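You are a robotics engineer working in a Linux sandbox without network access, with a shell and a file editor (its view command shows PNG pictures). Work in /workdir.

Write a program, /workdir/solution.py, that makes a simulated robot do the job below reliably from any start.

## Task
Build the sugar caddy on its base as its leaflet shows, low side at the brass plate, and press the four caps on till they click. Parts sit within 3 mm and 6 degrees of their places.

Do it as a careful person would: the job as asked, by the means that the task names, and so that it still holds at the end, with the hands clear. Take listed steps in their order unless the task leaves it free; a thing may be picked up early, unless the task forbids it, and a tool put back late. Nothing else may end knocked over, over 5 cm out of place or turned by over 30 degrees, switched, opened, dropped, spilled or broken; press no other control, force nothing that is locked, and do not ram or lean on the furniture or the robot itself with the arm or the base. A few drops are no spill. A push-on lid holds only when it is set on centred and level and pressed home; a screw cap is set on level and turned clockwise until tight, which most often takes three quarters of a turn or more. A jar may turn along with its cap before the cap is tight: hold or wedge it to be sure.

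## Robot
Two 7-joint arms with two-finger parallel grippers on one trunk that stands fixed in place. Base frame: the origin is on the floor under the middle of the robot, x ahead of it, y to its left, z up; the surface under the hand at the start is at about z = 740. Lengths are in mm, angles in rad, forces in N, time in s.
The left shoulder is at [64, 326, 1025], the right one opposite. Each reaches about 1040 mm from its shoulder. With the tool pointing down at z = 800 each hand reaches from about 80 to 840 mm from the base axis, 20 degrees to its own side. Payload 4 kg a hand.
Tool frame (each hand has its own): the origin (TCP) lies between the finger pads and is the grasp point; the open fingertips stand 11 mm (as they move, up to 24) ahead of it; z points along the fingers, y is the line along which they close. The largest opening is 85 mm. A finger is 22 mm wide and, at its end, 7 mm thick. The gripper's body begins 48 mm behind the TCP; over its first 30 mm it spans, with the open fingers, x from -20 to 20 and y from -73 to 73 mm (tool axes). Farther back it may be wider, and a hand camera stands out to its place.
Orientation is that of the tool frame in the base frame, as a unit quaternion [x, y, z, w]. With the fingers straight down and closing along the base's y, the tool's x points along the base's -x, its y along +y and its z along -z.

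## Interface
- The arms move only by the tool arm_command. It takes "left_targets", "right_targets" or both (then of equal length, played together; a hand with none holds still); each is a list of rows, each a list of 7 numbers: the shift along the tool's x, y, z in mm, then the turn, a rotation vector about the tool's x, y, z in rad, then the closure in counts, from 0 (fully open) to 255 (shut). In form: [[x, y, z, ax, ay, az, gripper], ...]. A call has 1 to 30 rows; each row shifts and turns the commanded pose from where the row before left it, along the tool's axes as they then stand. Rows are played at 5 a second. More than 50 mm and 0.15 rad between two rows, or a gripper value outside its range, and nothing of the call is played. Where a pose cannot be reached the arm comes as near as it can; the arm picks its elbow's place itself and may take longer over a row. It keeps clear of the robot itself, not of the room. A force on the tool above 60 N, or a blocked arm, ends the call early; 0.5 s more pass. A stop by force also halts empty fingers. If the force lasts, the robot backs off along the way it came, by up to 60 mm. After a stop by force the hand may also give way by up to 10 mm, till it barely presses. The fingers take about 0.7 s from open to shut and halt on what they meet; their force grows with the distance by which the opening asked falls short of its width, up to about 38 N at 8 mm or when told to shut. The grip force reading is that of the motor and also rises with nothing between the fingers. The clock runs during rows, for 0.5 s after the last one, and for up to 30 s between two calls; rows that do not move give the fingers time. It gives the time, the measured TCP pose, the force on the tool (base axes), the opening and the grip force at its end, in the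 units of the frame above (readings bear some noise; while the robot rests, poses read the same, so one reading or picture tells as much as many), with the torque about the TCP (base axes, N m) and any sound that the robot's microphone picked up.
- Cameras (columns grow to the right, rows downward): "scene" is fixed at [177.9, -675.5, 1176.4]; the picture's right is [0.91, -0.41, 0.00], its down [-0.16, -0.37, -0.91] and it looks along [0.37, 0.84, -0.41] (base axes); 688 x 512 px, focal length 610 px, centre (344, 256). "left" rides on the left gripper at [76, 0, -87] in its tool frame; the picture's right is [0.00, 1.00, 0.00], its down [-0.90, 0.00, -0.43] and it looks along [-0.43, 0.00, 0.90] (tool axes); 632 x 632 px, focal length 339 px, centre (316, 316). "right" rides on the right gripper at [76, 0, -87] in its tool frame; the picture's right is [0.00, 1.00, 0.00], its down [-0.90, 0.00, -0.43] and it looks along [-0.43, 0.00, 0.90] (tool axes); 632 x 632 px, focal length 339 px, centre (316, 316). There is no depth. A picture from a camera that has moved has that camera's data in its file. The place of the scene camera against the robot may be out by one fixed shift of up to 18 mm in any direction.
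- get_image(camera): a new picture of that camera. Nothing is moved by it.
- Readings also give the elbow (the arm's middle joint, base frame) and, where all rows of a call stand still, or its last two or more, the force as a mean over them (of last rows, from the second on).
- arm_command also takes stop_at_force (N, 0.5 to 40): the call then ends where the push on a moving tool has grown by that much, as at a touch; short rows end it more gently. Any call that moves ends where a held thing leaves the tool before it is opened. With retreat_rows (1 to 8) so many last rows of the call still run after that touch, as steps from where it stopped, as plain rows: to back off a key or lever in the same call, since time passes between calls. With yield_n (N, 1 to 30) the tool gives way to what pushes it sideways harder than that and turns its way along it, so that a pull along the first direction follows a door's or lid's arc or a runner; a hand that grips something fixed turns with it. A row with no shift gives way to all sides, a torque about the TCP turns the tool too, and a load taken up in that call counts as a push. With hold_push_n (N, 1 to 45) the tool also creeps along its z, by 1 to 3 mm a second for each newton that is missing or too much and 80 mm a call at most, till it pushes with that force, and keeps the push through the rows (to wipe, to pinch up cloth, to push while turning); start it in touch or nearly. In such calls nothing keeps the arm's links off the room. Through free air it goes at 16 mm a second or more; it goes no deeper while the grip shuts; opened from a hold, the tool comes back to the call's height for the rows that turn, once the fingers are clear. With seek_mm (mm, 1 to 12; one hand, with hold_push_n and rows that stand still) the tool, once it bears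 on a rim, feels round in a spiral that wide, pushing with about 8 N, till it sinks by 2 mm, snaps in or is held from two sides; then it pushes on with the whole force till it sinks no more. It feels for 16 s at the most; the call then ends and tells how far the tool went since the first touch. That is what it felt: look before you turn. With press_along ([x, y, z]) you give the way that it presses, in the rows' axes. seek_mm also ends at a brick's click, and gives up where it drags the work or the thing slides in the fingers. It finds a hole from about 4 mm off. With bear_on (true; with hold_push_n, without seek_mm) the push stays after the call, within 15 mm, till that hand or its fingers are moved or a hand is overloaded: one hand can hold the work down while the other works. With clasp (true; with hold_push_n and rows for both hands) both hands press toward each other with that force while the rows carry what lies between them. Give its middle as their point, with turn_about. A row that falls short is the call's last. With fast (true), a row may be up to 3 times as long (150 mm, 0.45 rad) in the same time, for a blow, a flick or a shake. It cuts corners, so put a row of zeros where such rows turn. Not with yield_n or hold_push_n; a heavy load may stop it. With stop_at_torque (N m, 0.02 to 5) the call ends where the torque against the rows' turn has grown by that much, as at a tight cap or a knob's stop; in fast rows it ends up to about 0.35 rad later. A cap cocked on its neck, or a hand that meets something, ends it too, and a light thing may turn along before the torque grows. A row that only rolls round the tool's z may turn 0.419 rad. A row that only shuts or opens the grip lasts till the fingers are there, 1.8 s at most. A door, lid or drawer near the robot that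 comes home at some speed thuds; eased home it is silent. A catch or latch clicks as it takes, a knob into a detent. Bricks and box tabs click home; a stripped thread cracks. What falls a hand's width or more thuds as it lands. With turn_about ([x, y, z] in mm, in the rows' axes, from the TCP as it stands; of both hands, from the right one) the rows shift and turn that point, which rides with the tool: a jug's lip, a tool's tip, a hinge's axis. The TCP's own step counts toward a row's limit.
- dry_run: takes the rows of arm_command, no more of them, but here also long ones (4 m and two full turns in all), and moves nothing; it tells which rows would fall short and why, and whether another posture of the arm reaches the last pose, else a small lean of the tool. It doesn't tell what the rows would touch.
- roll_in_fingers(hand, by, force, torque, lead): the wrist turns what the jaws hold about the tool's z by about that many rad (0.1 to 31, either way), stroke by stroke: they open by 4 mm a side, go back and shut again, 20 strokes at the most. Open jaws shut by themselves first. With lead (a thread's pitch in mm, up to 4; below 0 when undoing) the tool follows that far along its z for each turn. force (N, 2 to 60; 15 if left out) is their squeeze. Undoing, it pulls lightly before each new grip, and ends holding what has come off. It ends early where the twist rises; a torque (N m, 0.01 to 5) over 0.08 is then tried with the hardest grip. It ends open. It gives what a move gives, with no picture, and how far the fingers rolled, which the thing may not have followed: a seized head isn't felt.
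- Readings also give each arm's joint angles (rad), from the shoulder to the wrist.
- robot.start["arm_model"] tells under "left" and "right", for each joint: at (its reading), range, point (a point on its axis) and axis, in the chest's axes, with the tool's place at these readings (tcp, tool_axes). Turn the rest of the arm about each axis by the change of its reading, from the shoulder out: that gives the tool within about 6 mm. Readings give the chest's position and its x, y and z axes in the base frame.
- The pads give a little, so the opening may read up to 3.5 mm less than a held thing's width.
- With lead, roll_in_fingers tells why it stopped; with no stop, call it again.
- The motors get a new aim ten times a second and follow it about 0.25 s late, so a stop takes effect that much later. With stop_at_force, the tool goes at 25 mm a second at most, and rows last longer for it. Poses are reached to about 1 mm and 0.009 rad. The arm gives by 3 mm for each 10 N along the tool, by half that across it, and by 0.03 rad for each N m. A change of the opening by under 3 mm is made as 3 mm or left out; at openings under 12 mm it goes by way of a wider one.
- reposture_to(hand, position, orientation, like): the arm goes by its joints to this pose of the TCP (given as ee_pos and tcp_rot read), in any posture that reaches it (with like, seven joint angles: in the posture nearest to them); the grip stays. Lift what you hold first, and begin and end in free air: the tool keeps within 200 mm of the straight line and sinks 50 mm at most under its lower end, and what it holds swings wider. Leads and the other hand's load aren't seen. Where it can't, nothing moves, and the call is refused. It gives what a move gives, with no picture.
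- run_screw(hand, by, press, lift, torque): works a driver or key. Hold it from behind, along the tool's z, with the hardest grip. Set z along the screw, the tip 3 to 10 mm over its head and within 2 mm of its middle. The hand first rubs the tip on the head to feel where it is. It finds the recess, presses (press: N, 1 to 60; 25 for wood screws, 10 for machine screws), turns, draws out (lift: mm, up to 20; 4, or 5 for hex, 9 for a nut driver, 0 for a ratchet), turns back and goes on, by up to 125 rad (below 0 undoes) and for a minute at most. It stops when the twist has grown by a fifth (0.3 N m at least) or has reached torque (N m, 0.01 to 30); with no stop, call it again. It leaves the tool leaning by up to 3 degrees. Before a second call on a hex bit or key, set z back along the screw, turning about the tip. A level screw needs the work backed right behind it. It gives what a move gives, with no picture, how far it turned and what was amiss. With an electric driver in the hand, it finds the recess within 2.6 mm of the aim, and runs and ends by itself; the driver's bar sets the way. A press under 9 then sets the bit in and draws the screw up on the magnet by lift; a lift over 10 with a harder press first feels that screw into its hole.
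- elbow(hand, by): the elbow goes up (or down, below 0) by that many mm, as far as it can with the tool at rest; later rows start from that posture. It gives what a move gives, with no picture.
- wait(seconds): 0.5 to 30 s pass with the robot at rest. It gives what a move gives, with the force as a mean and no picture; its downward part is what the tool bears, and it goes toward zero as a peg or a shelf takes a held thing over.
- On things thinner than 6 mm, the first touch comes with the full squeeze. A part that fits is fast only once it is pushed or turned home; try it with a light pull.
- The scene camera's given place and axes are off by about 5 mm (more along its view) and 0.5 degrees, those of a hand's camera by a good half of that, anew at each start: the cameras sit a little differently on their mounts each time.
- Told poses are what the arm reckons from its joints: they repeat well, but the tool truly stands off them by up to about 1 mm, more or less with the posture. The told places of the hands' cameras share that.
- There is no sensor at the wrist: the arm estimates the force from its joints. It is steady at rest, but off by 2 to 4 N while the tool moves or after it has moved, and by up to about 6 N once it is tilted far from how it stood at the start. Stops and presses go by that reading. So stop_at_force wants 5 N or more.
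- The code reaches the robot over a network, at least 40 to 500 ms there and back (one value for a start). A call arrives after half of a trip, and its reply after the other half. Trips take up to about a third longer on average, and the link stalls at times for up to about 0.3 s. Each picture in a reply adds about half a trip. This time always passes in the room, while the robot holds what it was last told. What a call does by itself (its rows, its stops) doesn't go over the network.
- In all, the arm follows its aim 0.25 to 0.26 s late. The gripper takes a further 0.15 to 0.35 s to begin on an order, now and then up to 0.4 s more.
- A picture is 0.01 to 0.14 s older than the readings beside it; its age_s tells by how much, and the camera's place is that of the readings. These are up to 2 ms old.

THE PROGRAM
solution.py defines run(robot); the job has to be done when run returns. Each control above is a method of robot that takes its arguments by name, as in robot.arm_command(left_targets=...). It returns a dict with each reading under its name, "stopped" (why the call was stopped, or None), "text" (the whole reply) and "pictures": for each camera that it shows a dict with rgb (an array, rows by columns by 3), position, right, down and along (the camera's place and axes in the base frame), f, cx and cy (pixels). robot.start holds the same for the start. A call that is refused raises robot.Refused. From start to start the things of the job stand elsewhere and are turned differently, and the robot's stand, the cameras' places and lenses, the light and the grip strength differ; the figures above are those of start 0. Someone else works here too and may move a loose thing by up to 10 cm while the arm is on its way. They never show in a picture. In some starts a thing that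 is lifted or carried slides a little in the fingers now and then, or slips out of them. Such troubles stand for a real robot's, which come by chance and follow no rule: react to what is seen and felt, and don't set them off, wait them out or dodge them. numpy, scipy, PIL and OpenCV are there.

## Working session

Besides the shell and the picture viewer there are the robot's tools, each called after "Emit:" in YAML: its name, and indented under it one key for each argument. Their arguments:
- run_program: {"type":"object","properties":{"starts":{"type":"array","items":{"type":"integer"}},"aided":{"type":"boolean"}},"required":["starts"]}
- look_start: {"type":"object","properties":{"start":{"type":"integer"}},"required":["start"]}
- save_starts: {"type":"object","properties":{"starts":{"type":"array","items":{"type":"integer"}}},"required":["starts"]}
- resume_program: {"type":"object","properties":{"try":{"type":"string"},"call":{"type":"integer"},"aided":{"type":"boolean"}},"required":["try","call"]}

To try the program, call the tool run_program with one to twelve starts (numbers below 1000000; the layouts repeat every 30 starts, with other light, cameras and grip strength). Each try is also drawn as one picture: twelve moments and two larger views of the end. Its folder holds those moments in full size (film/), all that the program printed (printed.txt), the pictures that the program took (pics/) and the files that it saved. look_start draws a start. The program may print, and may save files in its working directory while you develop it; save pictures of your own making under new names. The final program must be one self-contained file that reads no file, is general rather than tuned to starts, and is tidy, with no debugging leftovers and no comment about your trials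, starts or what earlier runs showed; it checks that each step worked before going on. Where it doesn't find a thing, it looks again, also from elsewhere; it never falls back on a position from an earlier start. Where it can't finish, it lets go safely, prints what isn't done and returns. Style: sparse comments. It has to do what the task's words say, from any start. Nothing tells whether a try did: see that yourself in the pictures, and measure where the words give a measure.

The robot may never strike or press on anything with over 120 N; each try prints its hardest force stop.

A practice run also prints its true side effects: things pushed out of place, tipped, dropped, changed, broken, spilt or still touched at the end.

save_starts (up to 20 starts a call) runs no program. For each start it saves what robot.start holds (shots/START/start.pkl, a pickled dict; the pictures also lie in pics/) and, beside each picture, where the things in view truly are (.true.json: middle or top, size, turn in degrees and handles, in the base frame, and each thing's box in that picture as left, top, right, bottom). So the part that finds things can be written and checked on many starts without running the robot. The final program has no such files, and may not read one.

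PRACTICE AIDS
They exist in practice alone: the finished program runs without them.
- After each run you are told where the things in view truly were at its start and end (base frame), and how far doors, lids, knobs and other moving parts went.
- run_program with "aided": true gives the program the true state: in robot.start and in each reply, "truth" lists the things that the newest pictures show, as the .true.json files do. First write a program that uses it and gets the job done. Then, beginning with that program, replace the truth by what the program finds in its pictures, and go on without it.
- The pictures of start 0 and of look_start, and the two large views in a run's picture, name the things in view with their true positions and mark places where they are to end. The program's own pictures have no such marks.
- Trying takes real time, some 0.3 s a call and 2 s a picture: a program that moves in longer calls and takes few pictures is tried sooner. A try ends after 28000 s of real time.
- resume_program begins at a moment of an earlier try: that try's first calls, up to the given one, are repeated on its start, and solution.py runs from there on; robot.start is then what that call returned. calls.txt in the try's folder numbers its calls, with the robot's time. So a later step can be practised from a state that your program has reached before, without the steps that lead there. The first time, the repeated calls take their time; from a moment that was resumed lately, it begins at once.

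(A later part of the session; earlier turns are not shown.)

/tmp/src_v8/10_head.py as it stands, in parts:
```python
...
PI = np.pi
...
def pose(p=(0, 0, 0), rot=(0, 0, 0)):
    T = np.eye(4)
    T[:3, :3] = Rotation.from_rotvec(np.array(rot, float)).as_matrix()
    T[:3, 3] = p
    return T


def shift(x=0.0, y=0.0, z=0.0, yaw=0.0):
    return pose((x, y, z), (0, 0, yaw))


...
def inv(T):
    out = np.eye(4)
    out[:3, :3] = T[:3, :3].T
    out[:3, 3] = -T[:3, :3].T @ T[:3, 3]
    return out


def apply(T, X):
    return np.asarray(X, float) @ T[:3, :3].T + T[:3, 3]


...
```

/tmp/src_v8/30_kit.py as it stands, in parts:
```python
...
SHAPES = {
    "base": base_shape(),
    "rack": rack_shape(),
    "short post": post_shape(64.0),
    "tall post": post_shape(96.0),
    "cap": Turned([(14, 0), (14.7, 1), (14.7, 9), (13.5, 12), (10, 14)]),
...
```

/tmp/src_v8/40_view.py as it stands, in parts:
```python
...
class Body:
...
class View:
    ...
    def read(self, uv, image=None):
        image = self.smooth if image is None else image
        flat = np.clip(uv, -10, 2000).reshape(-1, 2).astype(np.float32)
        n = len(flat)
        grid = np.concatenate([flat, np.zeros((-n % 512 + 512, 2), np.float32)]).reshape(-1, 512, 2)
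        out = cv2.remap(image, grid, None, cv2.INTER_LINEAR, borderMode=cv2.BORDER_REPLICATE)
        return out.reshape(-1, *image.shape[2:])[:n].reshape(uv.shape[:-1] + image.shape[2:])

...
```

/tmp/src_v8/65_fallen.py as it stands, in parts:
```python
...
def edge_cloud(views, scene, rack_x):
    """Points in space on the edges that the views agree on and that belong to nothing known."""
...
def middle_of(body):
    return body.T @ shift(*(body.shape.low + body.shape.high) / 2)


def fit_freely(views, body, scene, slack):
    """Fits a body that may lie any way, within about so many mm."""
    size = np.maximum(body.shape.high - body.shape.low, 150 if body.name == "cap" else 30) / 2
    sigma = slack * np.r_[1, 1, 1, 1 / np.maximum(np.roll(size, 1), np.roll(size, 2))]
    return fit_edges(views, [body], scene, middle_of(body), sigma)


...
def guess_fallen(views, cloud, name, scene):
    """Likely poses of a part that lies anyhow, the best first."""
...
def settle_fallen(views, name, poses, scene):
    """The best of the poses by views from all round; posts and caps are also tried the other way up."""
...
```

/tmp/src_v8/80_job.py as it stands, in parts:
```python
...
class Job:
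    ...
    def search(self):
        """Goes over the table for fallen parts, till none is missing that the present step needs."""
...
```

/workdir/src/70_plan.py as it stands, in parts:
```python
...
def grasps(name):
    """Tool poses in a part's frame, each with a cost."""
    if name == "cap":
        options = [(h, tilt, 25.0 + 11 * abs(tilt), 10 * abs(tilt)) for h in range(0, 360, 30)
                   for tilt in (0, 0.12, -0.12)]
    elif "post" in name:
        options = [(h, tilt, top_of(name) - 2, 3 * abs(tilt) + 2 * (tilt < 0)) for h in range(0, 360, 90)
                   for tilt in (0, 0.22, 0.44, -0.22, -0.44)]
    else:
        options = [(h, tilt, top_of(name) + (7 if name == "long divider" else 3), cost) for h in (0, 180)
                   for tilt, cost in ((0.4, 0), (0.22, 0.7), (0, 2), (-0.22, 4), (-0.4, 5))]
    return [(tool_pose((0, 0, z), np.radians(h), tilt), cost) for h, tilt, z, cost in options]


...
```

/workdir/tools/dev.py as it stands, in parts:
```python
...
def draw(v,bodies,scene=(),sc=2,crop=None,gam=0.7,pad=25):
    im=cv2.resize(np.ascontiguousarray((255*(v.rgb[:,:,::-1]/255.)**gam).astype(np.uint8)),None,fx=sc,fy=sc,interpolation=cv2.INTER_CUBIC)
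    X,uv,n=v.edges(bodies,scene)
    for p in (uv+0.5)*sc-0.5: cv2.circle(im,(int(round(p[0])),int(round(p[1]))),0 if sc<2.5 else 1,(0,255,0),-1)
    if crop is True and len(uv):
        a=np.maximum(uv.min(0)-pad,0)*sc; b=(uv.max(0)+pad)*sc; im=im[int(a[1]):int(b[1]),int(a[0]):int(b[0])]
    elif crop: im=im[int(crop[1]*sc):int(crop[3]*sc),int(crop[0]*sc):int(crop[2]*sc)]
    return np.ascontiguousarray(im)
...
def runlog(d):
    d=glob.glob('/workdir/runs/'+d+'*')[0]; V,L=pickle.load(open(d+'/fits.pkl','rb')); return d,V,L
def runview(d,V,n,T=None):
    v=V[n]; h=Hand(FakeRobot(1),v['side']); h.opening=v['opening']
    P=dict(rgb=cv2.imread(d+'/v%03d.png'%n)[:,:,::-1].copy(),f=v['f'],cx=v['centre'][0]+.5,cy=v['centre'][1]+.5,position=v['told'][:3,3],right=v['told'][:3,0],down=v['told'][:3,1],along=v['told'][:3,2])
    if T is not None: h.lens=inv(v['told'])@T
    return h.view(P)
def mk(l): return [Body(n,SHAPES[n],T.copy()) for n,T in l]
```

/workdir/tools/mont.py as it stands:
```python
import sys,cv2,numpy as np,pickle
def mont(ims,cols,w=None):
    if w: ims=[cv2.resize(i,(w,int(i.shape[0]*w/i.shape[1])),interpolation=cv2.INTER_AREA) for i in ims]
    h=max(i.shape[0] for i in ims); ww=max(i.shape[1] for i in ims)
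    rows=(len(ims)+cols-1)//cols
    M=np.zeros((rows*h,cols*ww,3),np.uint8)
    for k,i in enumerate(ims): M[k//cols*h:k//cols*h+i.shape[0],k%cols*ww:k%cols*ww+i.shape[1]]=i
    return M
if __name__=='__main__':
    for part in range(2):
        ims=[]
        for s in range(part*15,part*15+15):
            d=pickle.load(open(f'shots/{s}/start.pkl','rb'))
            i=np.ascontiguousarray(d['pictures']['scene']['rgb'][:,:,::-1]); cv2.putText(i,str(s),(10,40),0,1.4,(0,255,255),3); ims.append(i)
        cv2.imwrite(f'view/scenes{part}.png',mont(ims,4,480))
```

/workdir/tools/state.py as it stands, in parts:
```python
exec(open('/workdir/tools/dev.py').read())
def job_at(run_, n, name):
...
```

View /workdir/view/a.png

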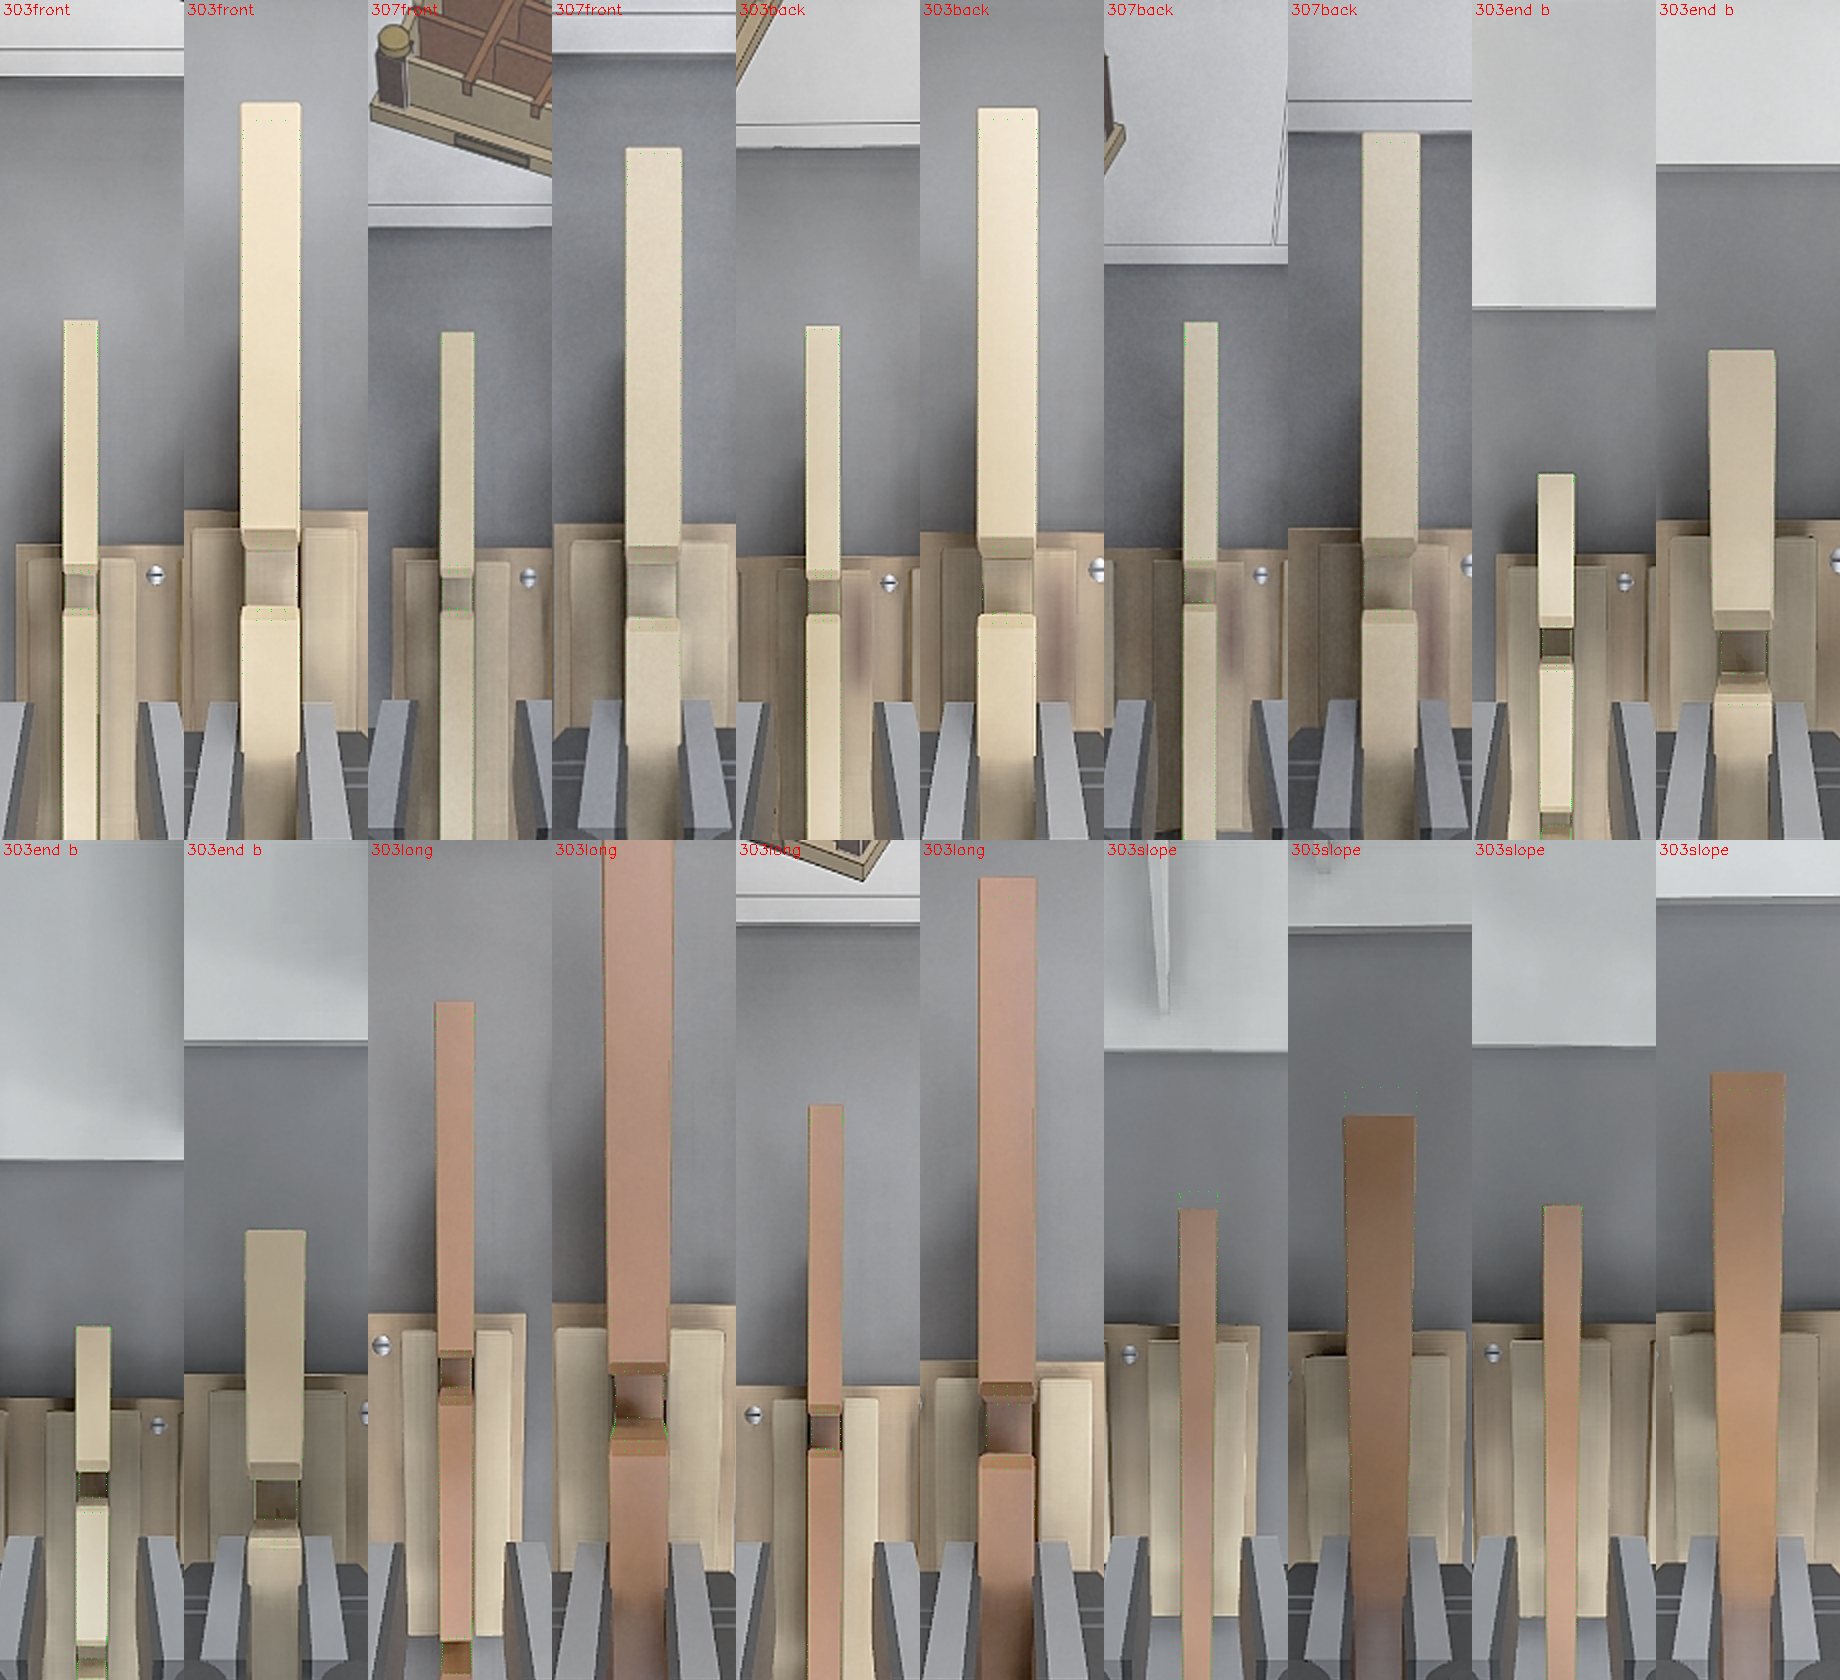

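```bash
cd /workdir; cat > /tmp/t34.py <<'E'
exec(open('/workdir/tools/dev.py').read())
d,V,L=runlog('047_start309')
l=[l for l in L if l['n']==130][0]; scene=[b for b in mk(l['scene']) if b.name!='long divider' or b.T[1,3]<200]
print([(b.name,b.T[:3,3].round()) for b in scene if 'long' in b.name])
far=[runview(d,V,k) for k in range(122,126)]; near=[runview(d,V,k) for k in range(126,130)]
cloud=edge_cloud(far,scene,510); poses=guess_fallen(far,cloud,'long divider',scene)
print([(middle_of(Body('',SHAPES['long divider'],T))[:3,3].round(),T[2,2].round(2)) for T in poses])
s,part=settle_fallen(near,'long divider',poses,scene)
print(s,middle_of(part)[:3,3],part.T[2,2])
for T in (np.eye(4),pose(rot=(PI,0,0)),pose(rot=(0,PI,0)),pose(rot=(0,0,PI))):
    for s in (0,-10,10):
        m=shift(*(part.shape.low+part.shape.high)/2)
        b=Body(part.name,part.shape,part.T@m@shift(x=s)@T@inv(m)); t=time.time()
        f=fit_freely(near,b,scene,2); print(np.diag(T)[:3],s,'%.2f'%f.support,f.count,middle_of(b)[:3,3],'%.2f'%(time.time()-t))
cv2.imwrite('/workdir/view/a.png',mont([draw(v,[part],scene,sc=1.3) for v in near],2))
E
python3 /tmp/t34.py
```

```text
[('long divider', array([511., 100., 761.]))]
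[(array([458., 366., 774.]), np.float64(1.0)), (array([458., 366., 774.]), np.float64(1.0)), (array([444., 364., 774.]), np.float64(-1.0))]
0.8429551120331795 [457.446 365.838 772.171] 0.9999788351435842
[1. 1. 1.] 0 0.84 1640 [457.442 365.835 772.157] 0.12
[1. 1. 1.] -10 0.67 1661 [467.316 365.802 771.905] 0.11
[1. 1. 1.] 10 0.67 1637 [448.998 365.914 771.61 ] 0.11
[ 1. -1. -1.] 0 0.76 1512 [457.289 365.905 771.696] 0.10
[ 1. -1. -1.] -10 0.73 1506 [467.301 365.882 771.778] 0.10
[ 1. -1. -1.] 10 0.71 1524 [447.617 365.917 771.695] 0.11
[-1.  1. -1.] 0 0.76 1510 [457.3   365.91  771.689] 0.10
[-1.  1. -1.] -10 0.72 1506 [467.263 365.881 771.793] 0.10
[-1.  1. -1.] 10 0.71 1524 [447.599 365.917 771.698] 0.11
[-1. -1.  1.] 0 0.84 1641 [457.437 365.844 772.182] 0.11
[-1. -1.  1.] -10 0.68 1662 [467.275 365.808 771.835] 0.11
[-1. -1.  1.] 10 0.66 1637 [448.769 365.91  771.619] 0.11
```

View /workdir/view/a.png

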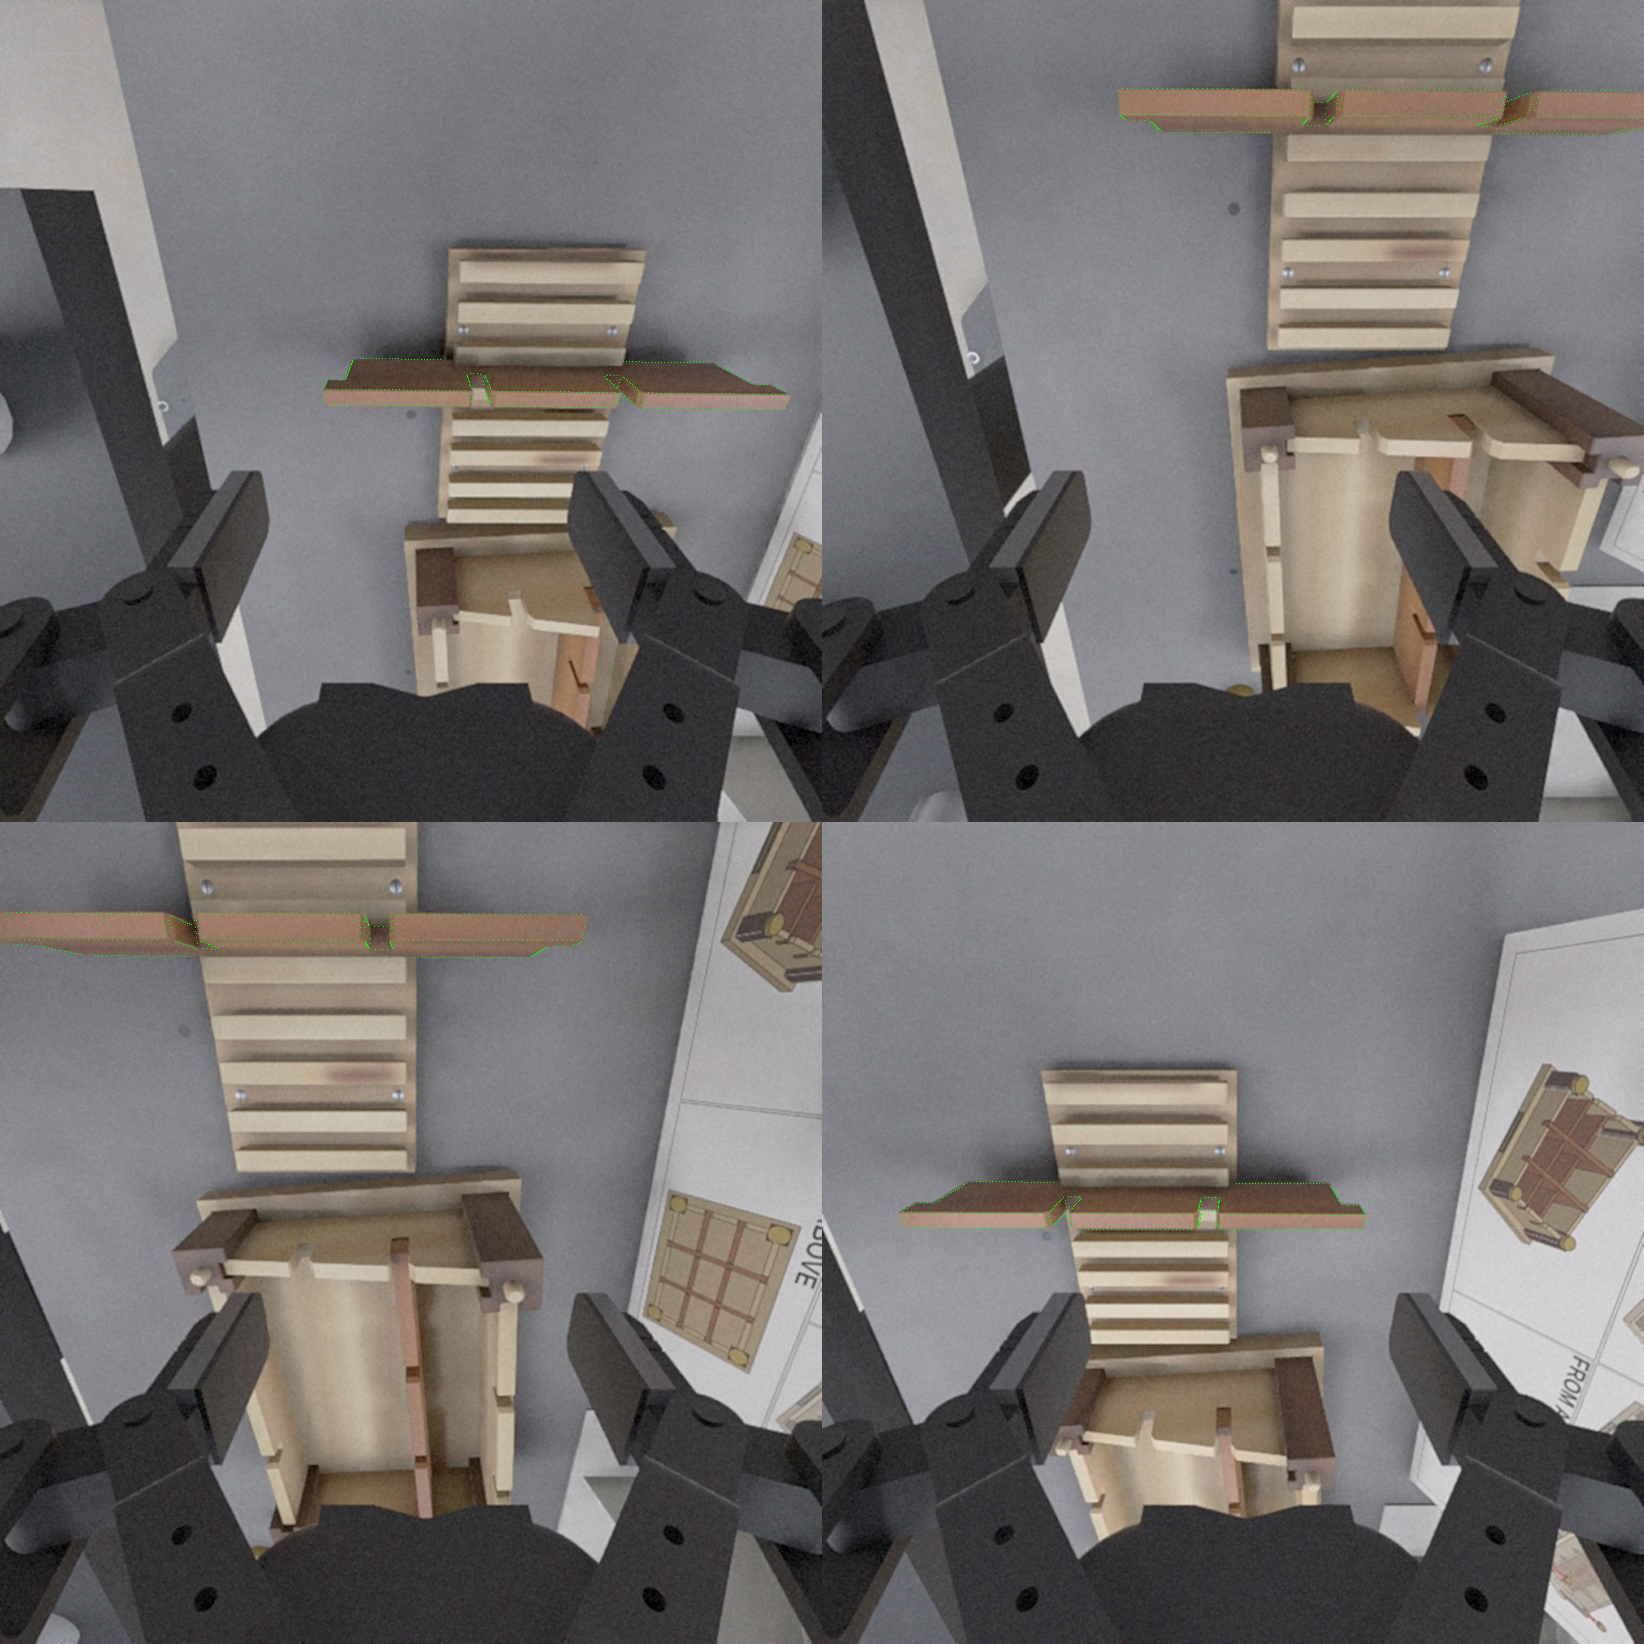

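```bash
cd /workdir; sed -i "s/    if T is not None: h.lens=inv(v\['told'\])@T/    h.lens=v.get('lens',np.eye(4)) if T is None else inv(v['told'])@T/" tools/dev.py; sed -i '$d' /tmp/t34.py; python3 /tmp/t34.py
```

```text
[('long divider', array([511., 100., 761.]))]
[(array([445., 363., 778.]), np.float64(-1.0)), (array([439., 363., 778.]), np.float64(-1.0)), (array([431., 364., 778.]), np.float64(-1.0))]
0.734562859180317 [445.527 364.596 775.778] -0.9999967010797983
[1. 1. 1.] 0 0.74 1558 [445.543 364.6   775.775] 0.11
[1. 1. 1.] -10 0.70 1544 [434.279 364.606 775.776] 0.11
[1. 1. 1.] 10 0.78 1550 [455.304 364.59  775.817] 0.11
[ 1. -1. -1.] 0 0.68 1644 [445.784 364.58  775.783] 0.12
[ 1. -1. -1.] -10 0.63 1646 [435.378 364.638 775.76 ] 0.12
[ 1. -1. -1.] 10 0.88 1645 [455.384 364.573 775.923] 0.11
[-1.  1. -1.] 0 0.69 1641 [446.887 364.607 775.767] 0.11
[-1.  1. -1.] -10 0.62 1646 [435.605 364.637 775.778] 0.11
[-1.  1. -1.] 10 0.88 1645 [455.374 364.575 775.923] 0.11
[-1. -1.  1.] 0 0.73 1558 [445.516 364.603 775.785] 0.11
[-1. -1.  1.] -10 0.70 1546 [438.092 364.586 775.744] 0.11
[-1. -1.  1.] 10 0.78 1551 [455.338 364.588 775.823] 0.11
```

```bash
cd /workdir; grep -h "fallen " runs/04[0-7]_start*/log.txt | grep -v SETB | awk '{$1="";$2="";print}' | sort | cut -c1-70 | column -c 200 | head -40; grep -n "pull\|pressed\|SETBACK\|placed\|EVENT" runs/047_start307/log.txt | tail -70 | cut -c1-190
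```

```text
469:p175 c687 placed cap 0.00 0.40 60 [-1.13 0.07 0.70 | 0.0 -1.3 0.0]
470:p175 c693 pull right 1.39 -1.75 -0.60 [638.57 -0.92 831.06]
472:p176 c698 EVENT 1011.80 None stopped in row 5 (left hand): the force on the tool changed by as much as was asked; the commanded pose now li 0.00 41.90 [640.00 -1.80 831.70] [628.00 -53.6
473:p176 c707 pressed  [-8.20 8.00 42.00] [3.38 0.01 0.45]
474:p176 c710 pulling [629.60 -54.44 853.24] [5.30 -0.30 -6.00] 29.40
475:p176 c711 pulling [629.30 -54.44 853.44] [6.90 0.40 -11.30] 29.40
476:p176 c712 pulling [629.00 -54.14 853.64] [7.20 0.30 -15.40] 29.40
477:p176 c713 EVENT 1025.60 pop None 0.00 29.40 [644.40 -2.60 832.00] [626.60 -51.40 866.80]
478:p176 c713 pulling [626.40 -52.34 866.44] [1.20 -0.20 -1.80] 29.40
497:p182 c751 EVENT 1096.30 None stopped in row 7 (left hand): the force on the tool changed by as much as was asked; the commanded pose now li 0.00 41.90 [519.70 207.70 883.60] [330.20 -539
498:p182 c753 EVENT 1098.10 snap None 0.00 41.90 [519.60 207.70 882.50] [330.00 -539.70 1059.10]
499:p182 c753 pressed snap [-0.70 1.70 11.90] [0.63 -0.10 -0.54]
514:p188 c782 EVENT 1137.10 snap None 0.00 41.90 [674.20 179.00 851.30] [329.70 -539.80 1059.20]
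515:p188 c782 pressed snap [-4.60 2.10 20.10] [1.39 -0.75 0.64]
516:p189 c785 placed cap 32.00 0.90 60 [0.35 -0.30 -0.08 | 0.1 0.1 0.0]
517:p189 c785 placed cap 0.00 0.44 60 [-0.74 1.14 0.13 | -1.4 -0.9 0.0]
518:p189 c791 pull left -1.75 1.39 -0.60 [662.80 127.83 832.01]
520:p190 c807 EVENT 1177.50 None stopped in row 1 (right hand): the arm was blocked; the commanded pose is now the measured one 42.20 0.00 [672.80 180.40 852.40] [668.00 127.50 831.90]
521:p190 c807 pressed  [-1.30 -4.40 3.00] [5.00 -1.27 -0.46]
522:p190 c810 pulling [671.64 181.80 852.92] [-0.40 0.40 -4.90] 29.40
523:p190 c811 pulling [671.94 181.60 855.92] [-0.10 0.80 -9.00] 29.40
524:p190 c812 pulling [672.04 181.20 858.52] [0.50 0.90 -11.60] 29.40
525:p190 c813 pulling [672.04 181.30 860.82] [0.00 1.30 -14.30] 29.40
526:p190 c814 pulling [672.74 181.80 866.02] [0.60 1.50 -13.00] 29.40
527:p190 c818 pulling [672.34 182.10 848.22] [2.50 0.70 -3.20] 29.40
528:p190 c819 pulling [670.94 182.90 847.52] [2.20 1.00 -7.80] 29.40
529:p190 c820 pulling [670.34 183.30 849.42] [3.60 1.20 -11.20] 29.40
530:p190 c821 pulling [670.54 183.80 852.02] [3.70 1.30 -15.20] 29.40
531:p190 c822 pulling [670.64 183.80 853.02] [4.70 1.00 -16.80] 29.40
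532:p190 c826 SETBACK the cap did not come off 
537:p197 c862 placed cap 32.00 0.00 0 [0.00 0.00 0.00 | 0.0 0.0 0.0]
538:p197 c862 placed cap 0.00 0.00 0 [0.00 0.00 0.00 | 0.0 0.0 0.0]
555:p203 c888 EVENT 1293.50 None stopped in row 7 (right hand): the force on the tool changed by as much as was asked; the commanded pose now l 85.10 0.00 [329.60 537.70 1061.40] [631.00 -53
556:p203 c894 EVENT 1298.60 snap None 85.10 0.00 [328.70 537.50 1061.50] [632.10 -52.70 850.20]
557:p203 c894 pressed snap [-7.30 -4.10 26.60] [1.85 0.31 -1.66]
558:p204 c897 placed cap 32.00 0.34 60 [0.72 -0.61 -2.53 | 0.5 1.0 0.0]
559:p204 c897 placed cap 0.00 0.95 60 [0.35 0.43 -0.05 | -0.8 0.5 0.0]
573:p209 c919 EVENT 1332.90 None stopped in row 7 (right hand): the force on the tool changed by as much as was asked; the commanded pose now l 85.10 0.00 [329.70 537.60 1061.40] [473.20 -23
574:p209 c925 EVENT 1338.10 snap None 85.10 0.00 [329.00 537.30 1061.50] [475.60 -22.90 881.80]
575:p209 c925 pressed snap [-2.90 -4.00 31.80] [2.66 0.92 -1.29]
577:p211 c931 placed short post 0.00 0.80 119 [-0.40 0.07 -0.71 | 4.9 -0.8 3.5]
578:p211 c931 placed short post 0.00 0.55 184 [-0.57 0.55 0.38 | -5.9 -7.3 -3.1]
587:p211 c940 SETBACK the top of the short post is out of reach 
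592:p218 c971 placed short post 0.00 0.91 39 [0.06 0.34 -0.30 | 1.4 1.3 1.4]
593:p218 c971 placed short post 0.00 0.54 180 [-0.38 0.05 -0.31 | -0.6 -4.9 5.1]
602:p218 c980 SETBACK the top of the short post is out of reach 
614:p225 c1018 placed short post 0.00 0.96 71 [-0.21 -0.24 0.68 | 3.2 -0.1 -5.9]
615:p225 c1018 placed short post 0.00 0.66 136 [-0.24 -0.15 1.02 | 1.6 -1.7 -0.7]
616:p225 c1018 placed tall post 0.00 0.84 199 [-0.33 0.54 0.44 | 15.8 -0.9 3.7]
617:p225 c1018 placed tall post 0.00 0.88 171 [0.23 -0.59 -0.20 | -4.9 -2.4 5.3]
618:p225 c1018 placed front board 0.00 0.90 324 [0.43 0.46 4.29 | -3.4 20.0 -11.5]
619:p225 c1023 pressed snap [-0.50 -0.50 1.90] [0.89 -0.12 -2.49]
621:p225 c1025 placed back board 0.00 0.95 294 [0.18 -0.05 1.69 | -22.9 0.0 1.6]
622:p225 c1025 placed end board 0.00 0.56 163 [0.58 -0.09 0.06 | -0.8 6.6 1.6]
631:p225 c1034 SETBACK the top of the end board is out of reach 
643:p232 c1072 placed short post 0.00 0.83 100 [0.06 0.27 -1.05 | -2.7 1.9 -5.6]
644:p232 c1072 placed short post 0.00 0.64 157 [0.23 0.16 -1.33 | -3.7 -0.2 1.7]
645:p232 c1072 placed tall post 0.00 0.70 226 [-0.19 0.10 -0.24 | 4.7 -0.1 1.5]
646:p232 c1072 placed tall post 0.00 0.86 149 [-0.35 -0.21 -1.15 | 0.2 3.0 3.9]
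647:p232 c1072 placed front board 0.00 0.92 305 [0.40 -0.28 0.76 | -1.7 5.7 1.7]
648:p232 c1072 placed back board 0.00 0.96 301 [-0.53 -0.16 2.23 | -20.1 -4.6 0.4]
649:p232 c1077 pressed snap [-0.80 -2.30 3.40] [0.76 -1.04 -1.47]
651:p232 c1079 placed end board 0.00 0.62 160 [0.11 0.19 -0.93 | -3.3 3.5 -0.4]
652:p232 c1079 placed end board 0.00 0.90 166 [-0.01 0.17 0.55 | 6.6 0.1 -2.0]
653:p232 c1079 placed long divider 0.00 0.96 250 [0.69 0.13 -0.17 | -2.8 -1.9 2.1]
654:p232 c1079 placed long divider 0.00 0.93 340 [-0.82 1.37 -0.02 | 27.4 11.0 -0.9]
655:p232 c1079 placed sloped divider 0.00 0.90 290 [-0.19 -0.02 3.28 | -24.6 11.9 8.5]
656:p232 c1084 EVENT 1506.70 None stopped in row 7 (right hand): the force on the tool changed by as much as was asked; the commanded pose now l 85.10 0.00 [330.90 538.00 1060.50] [580.60 11
657:p232 c1084 pressed snap [-1.00 0.10 0.80] [0.31 0.76 1.44]
659:p232 c1086 placed sloped divider 0.00 0.95 245 [-0.37 -0.01 1.22 | -1.4 -0.0 3.4]bash: column: command not found
```

```bash
cd /workdir; sed -n 790,810p runs/047_start307/calls.txt | cut -c1-260; ls runs/047_start307 | grep -v "^v[0-9]"; grep -h "fallen " runs/04[0-7]_start*/log.txt | grep -v SETB | awk '{print $4,$5,$6}' | sort | tr '\n' ';'; echo; grep -h " pull " runs/04[5-7]_start*/log.txt | wc -l;  grep -h -A3 " pull " runs/04[5-7]_start*/log.txt | grep pressed | cut -c1-100
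```

```text
790 1149.1 s dry_run
791 1152.9 s arm_command
792 1153.1 s get_image
793 1157.0 s arm_command
794 1164.0 s arm_command
795 1165.9 s arm_command
796 1167.5 s arm_command
797 1168.4 s arm_command
798 1169.2 s arm_command
799 1170.1 s arm_command
800 1171.0 s arm_command
801 1171.8 s arm_command
802 1172.7 s arm_command
803 1173.5 s arm_command
804 1174.4 s arm_command
805 1175.2 s arm_command
806 1176.1 s arm_command
807 1177.5 s arm_command
808 1178.3 s arm_command
809 1180.0 s arm_command
810 1180.8 s arm_command
calls.txt
film
film.png
fits.pkl
log.txt
pics
printed.txt
solution.py
back board 0.79;back board 0.87;back board 0.88;back board 0.88;back board 0.90;back board 0.90;back board 0.90;back board 0.90;back board 0.90;back board 0.91;back board 0.94;back board 0.94;back board 0.95;back board 0.95;back board 0.95;cap 0.93 [435.87;cap 0.94 [229.69;end board 0.37;end board 0.87;end board 0.87;end board 0.93;front board 0.52;front board 0.80;front board 0.80;front board 0.81;front board 0.81;front board 0.81;front board 0.81;front board 0.85;front board 0.87;front board 0.88;front board 0.91;front board 0.97;long divider 0.73;long divider 0.90;tall post 0.92;
18
p130 c521 pressed  [-2.10 8.30 45.20] [-0.28 0.88 0.17]
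p122 c480 pressed  [-6.50 10.50 46.20] [1.60 0.40 -0.69]
p150 c560 pressed  [-1.80 -9.20 43.70] [-0.12 -0.67 -3.08]
p140 c546 pressed  [-4.40 5.40 44.60] [1.43 -0.42 0.15]
p130 c525 pressed  [-6.00 -12.20 43.10] [1.55 0.08 -0.57]
p198 c732 pressed  [-3.80 -12.00 45.90] [1.73 0.46 -1.26]
p137 c542 pressed  [-8.50 12.00 47.60] [2.16 0.35 -0.13]
p160 c679 pressed  [-6.70 11.20 48.00] [1.15 0.27 -0.08]
p131 c510 pressed  [-4.10 -12.10 45.90] [1.43 -0.50 -0.03]
p153 c643 pressed  [0.30 7.30 44.30] [-0.82 0.60 -1.66]
p148 c552 pressed  [-5.40 -12.90 43.10] [2.17 0.77 -0.21]
p165 c639 pressed  [-11.10 -12.90 45.40] [3.76 -0.35 0.57]
p176 c707 pressed  [-8.20 8.00 42.00] [3.38 0.01 0.45]
p190 c807 pressed  [-1.30 -4.40 3.00] [5.00 -1.27 -0.46]
p127 c496 pressed  [-3.70 8.20 43.60] [0.67 0.30 0.74]
p135 c540 pressed  [-11.00 11.00 46.40] [1.91 1.20 -1.65]
p148 c635 pressed  [-12.60 10.50 45.50] [0.67 0.69 -2.22]
p118 c486 pressed  [-12.30 -15.50 45.80] [3.49 -1.21 1.62]
```

```bash
cd /workdir; cat > solution.py <<'E'
import numpy as np
def run(robot):
    s=robot.start
    for k in ('left_ee_pos','right_ee_pos','left_joint angles','right_joint angles','left_elbow','right_elbow','right_force','right_tcp_rot'): print(k,s[k])
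    from scipy.spatial.transform import Rotation as R
    d=R.from_quat(s['right_tcp_rot']).inv().apply([0,0,-4.0])
    row=[*map(float,d),0,0,0,255]
    print(robot.dry_run(right_targets=[row]*6)['text'][:700])
    for i in range(8):
        r=robot.arm_command(right_targets=[row]); print(r['right_ee_pos'],r['right_force'],r['right_joint angles'],r['right_elbow'],r['stopped'])
    print(r['text'][:900])
    robot.get_image(camera='scene'); robot.get_image(camera='right'); robot.get_image(camera='left')
E
```

```text
(no output)
```

Emit:
resume_program:
  try: "047_start307"
  call: 795

```text
start 307: the program ran to its end; ended at 1174 s after 12 calls; force stops 0; side effects: caddy front is still touched; picture: runs/048_start307/film.png
truly, at the start (base frame, mm): caddy base middle [573.0, 77.0, 750.0], turned 79.0 degrees; short post middle [450.0, 272.0, 776.0], turned -26.0 degrees; short post middle [399.0, 65.0, 776.0], turned 69.0 degrees; tall post middle [366.0, 184.0, 792.0], turned 179.0 degrees; tall post middle [417.0, 212.0, 792.0], turned -76.0 degrees; low front board middle [555.0, 462.0, 775.0], turned 0.0 degrees; tall back board middle [555.0, 366.0, 791.0], turned 0.0 degrees; long divider middle [555.0, 414.0, 777.0], turned 0.0 degrees; long divider middle [555.0, 318.0, 777.0], turned 0.0 degrees; sloped end board middle [610.0, -118.0, 790.0], turned 0.0 degrees; sloped end board middle [610.0, -214.0, 790.0], turned 0.0 degrees; sloped divider middle [610.0, -166.0, 791.0], turned 0.0 degrees; sloped divider middle [610.0, -262.0, 791.0], turned 0.0 degrees; brass post cap middle [483.0, -132.0, 747.0], turned -166.0 degrees; brass post cap middle [375.0, -200.0, 747.0], turned 38.0 degrees; brass post cap middle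 [420.0, -131.0, 747.0], turned 155.0 degrees
truly, at the end (base frame, mm): caddy base middle [573.0, 77.0, 750.0], turned 79.0 degrees; short post middle [674.0, 179.0, 785.0], turned 169.0 degrees; short post middle [630.0, -54.0, 785.0], turned 79.0 degrees; tall post middle [518.0, 207.0, 800.0], turned -100.0 degrees; tall post middle [474.0, -25.0, 800.0], turned -11.0 degrees; low front board middle [652.0, 63.0, 783.0], turned -101.0 degrees; tall back board middle [497.0, 91.0, 799.0], turned 79.0 degrees; long divider middle [548.0, 82.0, 785.0], turned 79.0 degrees; long divider middle [599.0, 72.0, 786.0], turned -101.0 degrees; sloped end board middle [595.0, 194.0, 798.0], turned 170.0 degrees; sloped end board middle [552.0, -39.0, 798.0], turned 169.0 degrees; sloped divider middle [581.0, 115.0, 799.0], turned 169.0 degrees; sloped divider middle [567.0, 38.0, 799.0], turned 170.0 degrees; brass post cap middle [483.0, -132.0, 747.0], turned -166.0 degrees; brass post cap middle [377.0, -296.0, 747.0], turned 36.0 degrees; brass post cap middle [518.0, 207.0, 851.0], turned -26.0 degrees
left_ee_pos [672.5, 180.5, 852.3]
right_ee_pos [662.7, 128.4, 839.8]
left_joint angles [0.26, 0.963, 0.393, 1.033, -0.641, 1.299, -1.19]
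right_joint angles [0.525, 1.03, 0.148, 1.031, -0.824, 0.864, -1.742]
left_elbow [397.1, 247.0, 1263.0]
right_elbow [374.9, -154.0, 1240.9]
right_force [0.3, -3.0, 0.0]
right_tcp_rot [-0.611, 0.734, 0.19, 0.228]
every row is in reach
[662.9, 128.4, 836.2] [1.1, -2.1, 0.0] [0.524, 1.033, 0.145, 1.035, -0.826, 0.857, -1.735] [376.1, -154.1, 1238.8] None
[663.0, 128.3, 832.2] [0.6, -2.4, -0.2] [0.522, 1.04, 0.141, 1.035, -0.829, 0.852, -1.73] [376.9, -154.0, 1237.0] None
[663.4, 128.4, 832.0] [0.1, -3.5, 2.5] [0.522, 1.04, 0.14, 1.037, -0.831, 0.848, -1.726] [377.9, -154.1, 1237.0] None
[663.9, 128.6, 831.8] [-1.2, -4.5, 7.4] [0.518, 1.04, 0.136, 1.04, -0.833, 0.843, -1.719] [378.0, -154.8, 1236.9] None
[664.5, 128.0, 831.8] [-2.5, -6.2, 10.9] [0.517, 1.04, 0.134, 1.04, -0.834, 0.841, -1.716] [378.9, -155.2, 1236.8] None
[665.1, 128.0, 831.8] [-3.7, -8.4, 15.3] [0.515, 1.04, 0.134, 1.04, -0.836, 0.84, -1.712] [379.0, -156.1, 1236.9] None
[665.5, 127.8, 831.8] [-4.4, -8.9, 19.1] [0.513, 1.04, 0.131, 1.042, -0.838, 0.836, -1.707] [379.0, -156.1, 1236.9] None
[666.3, 127.7, 831.9] [-5.3, -10.9, 23.2] [0.511, 1.042, 0.129, 1.042, -0.84, 0.833, -1.703] [380.1, -156.8, 1236.8] None
t: 1173.2
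left_ee_pos: [672.8, 179.9, 853.1]
left_tcp_rot: [0.761, 0.632, -0.113, 0.096]
left_force: [-1.3, 1.2, 1.0]
left_wrist_torque: [-0.12, -0.09, 0.0]
left_opening: 42.2
left_finger_force: 0.0
left_joint angles: [0.258, 0.965, 0.393, 1.028, -0.641, 1.302, -1.194]
left_elbow: [397.2, 246.8, 1262.1]
right_ee_pos: [666.3, 127.7, 831.9]
right_tcp_rot: [-0.611, 0.731, 0.19, 0.237]
right_force: [-5.3, -10.9, 23.2]
right_wrist_torque: [0.21, 0.16, 0.18]
right_opening: 0.0
right_finger_force: 33.8
right_joint angles: [0.511, 1.042, 0.129, 1.042, -0.84, 0.833, -1.703]
right_elbow: [380.1, -156.8, 1236.8]
right joints allow a turn about the tool's z of: [1.396, -5.585]
chest position: [-0.7, -0.3, 1025.0]
chest axes: [[1.0, 0.0, 0.0007], [0.0, 1.0, 0.0003], [-0.0007, -0.0003, 1.0]]
```

```bash
cd /workdir; grep -h "pressed snap" runs/04[5-7]_start*/log.txt | awk '{print int($7)}' | sort -n | tr '\n' ' '; echo; grep -h "blocked" runs/0[34]*_start*/log.txt | cut -c1-90; cat > solution.py <<'E'
import numpy as np
def run(robot):
    s=robot.start
    from scipy.spatial.transform import Rotation as R
    d=R.from_quat(s['right_tcp_rot']).inv().apply([0,0,-1.0])
    row=[*map(float,4*d),0,0,0,255]; still=[0,0,0,0,0,0,255]
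    def show(r): print(r['t'],r['right_ee_pos'],r['right_force'],r['stopped'],r['text'].split('\nt:')[0][:300] if not r['text'].startswith('t:') else '')
    show(robot.arm_command(right_targets=[row]*3,stop_at_force=6))
    for n in (10,10):
        show(robot.arm_command(right_targets=[still]*n,hold_push_n=42,press_along=list(map(float,d)),bear_on=True))
        show(robot.wait(seconds=1))
    l=R.from_quat(s['left_tcp_rot']).inv().apply([0,0,1.0])
    robot.arm_command(left_targets=[[0,0,0,0,0,0,255]]*2)
    for i in range(8):
        r=robot.arm_command(left_targets=[[*map(float,4*l),0,0,0,255]]); print(r['left_ee_pos'],r['left_force'],r['right_ee_pos'],r['right_force'],r.get('heard'),r['stopped'])
        if r.get('heard'): break
    for i in range(5): show(robot.arm_command(right_targets=[[*map(float,-8*d),0,0,0,255]]))
E
```

```text
0 0 0 1 1 1 1 2 2 2 3 6 11 12 13 13 13 13 14 15 15 16 16 16 16 16 16 16 17 17 17 18 18 18 19 19 19 20 20 20 20 20 21 21 21 21 21 21 21 21 21 21 21 21 21 21 22 22 22 22 22 22 22 22 22 22 22 22 22 22 23 23 23 23 23 23 24 24 24 24 24 25 25 25 25 26 26 26 26 26 26 27 27 27 27 27 27 27 27 27 28 28 28 28 28 28 29 29 29 29 29 30 30 30 31 31 31 31 31 31 32 33 33 34 34 
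p2 c18 EVENT 740.20 None stopped in row 2 (left hand): the arm was blocked (forearm on som
p2 c18 FAILED the left hand was stopped in row 2 (left hand): the arm was blocked (forearm
p190 c807 EVENT 1177.50 None stopped in row 1 (right hand): the arm was blocked; the comma
```

Emit:
resume_program:
  try: "047_start307"
  call: 795

```text
start 307: the program ran to its end; ended at 1186 s after 16 calls; force stops 0; side effects: caddy cap3 is still touched; picture: runs/049_start307/film.png
truly, at the start (base frame, mm): caddy base middle [573.0, 77.0, 750.0], turned 79.0 degrees; short post middle [450.0, 272.0, 776.0], turned -26.0 degrees; short post middle [399.0, 65.0, 776.0], turned 69.0 degrees; tall post middle [366.0, 184.0, 792.0], turned 179.0 degrees; tall post middle [417.0, 212.0, 792.0], turned -76.0 degrees; low front board middle [555.0, 462.0, 775.0], turned 0.0 degrees; tall back board middle [555.0, 366.0, 791.0], turned 0.0 degrees; long divider middle [555.0, 414.0, 777.0], turned 0.0 degrees; long divider middle [555.0, 318.0, 777.0], turned 0.0 degrees; sloped end board middle [610.0, -118.0, 790.0], turned 0.0 degrees; sloped end board middle [610.0, -214.0, 790.0], turned 0.0 degrees; sloped divider middle [610.0, -166.0, 791.0], turned 0.0 degrees; sloped divider middle [610.0, -262.0, 791.0], turned 0.0 degrees; brass post cap middle [483.0, -132.0, 747.0], turned -166.0 degrees; brass post cap middle [375.0, -200.0, 747.0], turned 38.0 degrees; brass post cap middle [420.0, -131.0, 747.0], turned 155.0 degrees
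truly, at the end (base frame, mm): caddy base middle [574.0, 78.0, 750.0], turned 79.0 degrees; short post middle [672.0, 180.0, 784.0], turned 170.0 degrees; short post middle [629.0, -53.0, 784.0], turned 79.0 degrees; tall post middle [518.0, 208.0, 800.0], turned -100.0 degrees; tall post middle [475.0, -24.0, 800.0], turned -11.0 degrees; low front board middle [651.0, 62.0, 783.0], turned -101.0 degrees; tall back board middle [497.0, 91.0, 799.0], turned 79.0 degrees; long divider middle [549.0, 82.0, 785.0], turned 79.0 degrees; long divider middle [600.0, 72.0, 785.0], turned -101.0 degrees; sloped end board middle [596.0, 194.0, 798.0], turned 170.0 degrees; sloped end board middle [553.0, -39.0, 798.0], turned 170.0 degrees; sloped divider middle [582.0, 116.0, 799.0], turned 169.0 degrees; sloped divider middle [567.0, 39.0, 799.0], turned 169.0 degrees; brass post cap middle [483.0, -132.0, 747.0], turned -166.0 degrees; brass post cap middle [377.0, -296.0, 747.0], turned 36.0 degrees; brass post cap middle [518.0, 208.0, 851.0], turned -26.0 degrees
1167.3 [663.5, 128.7, 832.0] [-0.3, -2.8, 4.3] None 
1169.9 [666.6, 127.7, 831.6] [-13.2, -15.9, 43.1] None 
1171.6 [666.6, 127.8, 831.6] [-13.1, -15.7, 43.0] None 
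1174.2 [666.7, 127.9, 831.6] [-13.2, -15.8, 43.1] None 
1175.9 [666.7, 127.9, 831.6] [-13.1, -15.7, 42.9] None 
[674.6, 180.3, 855.2] [5.2, 1.3, -3.7] [664.3, 128.7, 831.4] [-16.5, -16.9, 44.0] None None
[673.6, 180.3, 855.7] [5.9, 1.2, -8.8] [663.9, 128.8, 831.4] [-17.2, -17.1, 44.2] None None
[673.5, 180.3, 855.8] [5.9, 0.9, -13.7] [663.9, 128.8, 831.4] [-17.4, -17.1, 44.5] None None
[672.9, 180.6, 855.8] [6.8, 0.5, -18.2] [663.6, 129.0, 831.3] [-17.7, -17.5, 44.0] None None
[671.5, 179.2, 871.2] [-0.9, -0.2, 0.3] [668.0, 128.1, 831.8] [-11.7, -14.6, 41.6] pop None
1182.7 [668.0, 128.2, 831.9] [-7.0, -11.3, 31.9] None 
1183.6 [666.6, 128.8, 831.9] [-5.1, -9.3, 24.2] None 
1184.4 [664.8, 129.2, 831.7] [-3.6, -5.6, 15.2] None 
1185.3 [663.8, 129.5, 831.7] [-1.5, -2.9, 6.0] None 
1186.1 [663.4, 127.6, 832.6] [-0.6, -2.2, -1.1] None
```

```bash
cd /workdir; python3 - <<'E'
import glob,re
for d in sorted(glob.glob('runs/0[34]*_start*/log.txt')):
    seq=[]
    for ln in open(d):
        if ' pull ' in ln:
            if seq: print(d[5:17],' '.join(seq))
            seq=[]; z0=None
        m=re.search(r'pulling \[(\S+) (\S+) (\S+)\] \[(\S+) (\S+) (\S+)\]',ln)
        if m: seq.append('%.0f/%.0f'%(float(m[3]),float(m[6])))
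        if 'EVENT' in ln and ' pop ' in ln: seq.append('POP')
    if seq: print(d[5:17],' '.join(seq))
E
```

```text
038_start6/l 842/-7 842/-14 POP 854/2
038_start8/l 841/-8 842/-18 POP 851/0
038_start9/l 841/-6 841/-16 POP 851/-0
045_start15/ 852/-7 POP 862/1
045_start19/ 854/-5 854/-12 POP 865/1
045_start20/ 855/-10 855/-19 859/-20 POP 870/-0
045_start21/ 852/-8 852/-14 POP 863/-2
046_start25/ 853/-8 854/-17 POP 864/0
046_start27/ 854/-7 854/-18 POP 864/0
046_start28/ 852/-4 853/-11 853/-18 POP 867/-1
046_start28/ 853/-4 853/-11 853/-18 POP 867/-0
046_start29/ 852/-10 POP 860/-2
046_start29/ 853/-8 POP 860/1
047_start301 852/-10 POP 860/-3
047_start305 853/-6 853/-12 854/-19 POP 867/-2
047_start307 853/-6 853/-11 854/-15 POP 866/-2
047_start307 853/-5 856/-9 859/-12 861/-14 866/-13 848/-3 848/-8 849/-11 852/-15 853/-17
047_start308 852/-6 852/-16 POP 863/1
047_start310 853/-7 853/-13 853/-18 POP 868/-1
047_start310 851/-6 852/-13 852/-20 POP 867/0
047_start311 852/-4 852/-12 852/-19 POP 866/1
```

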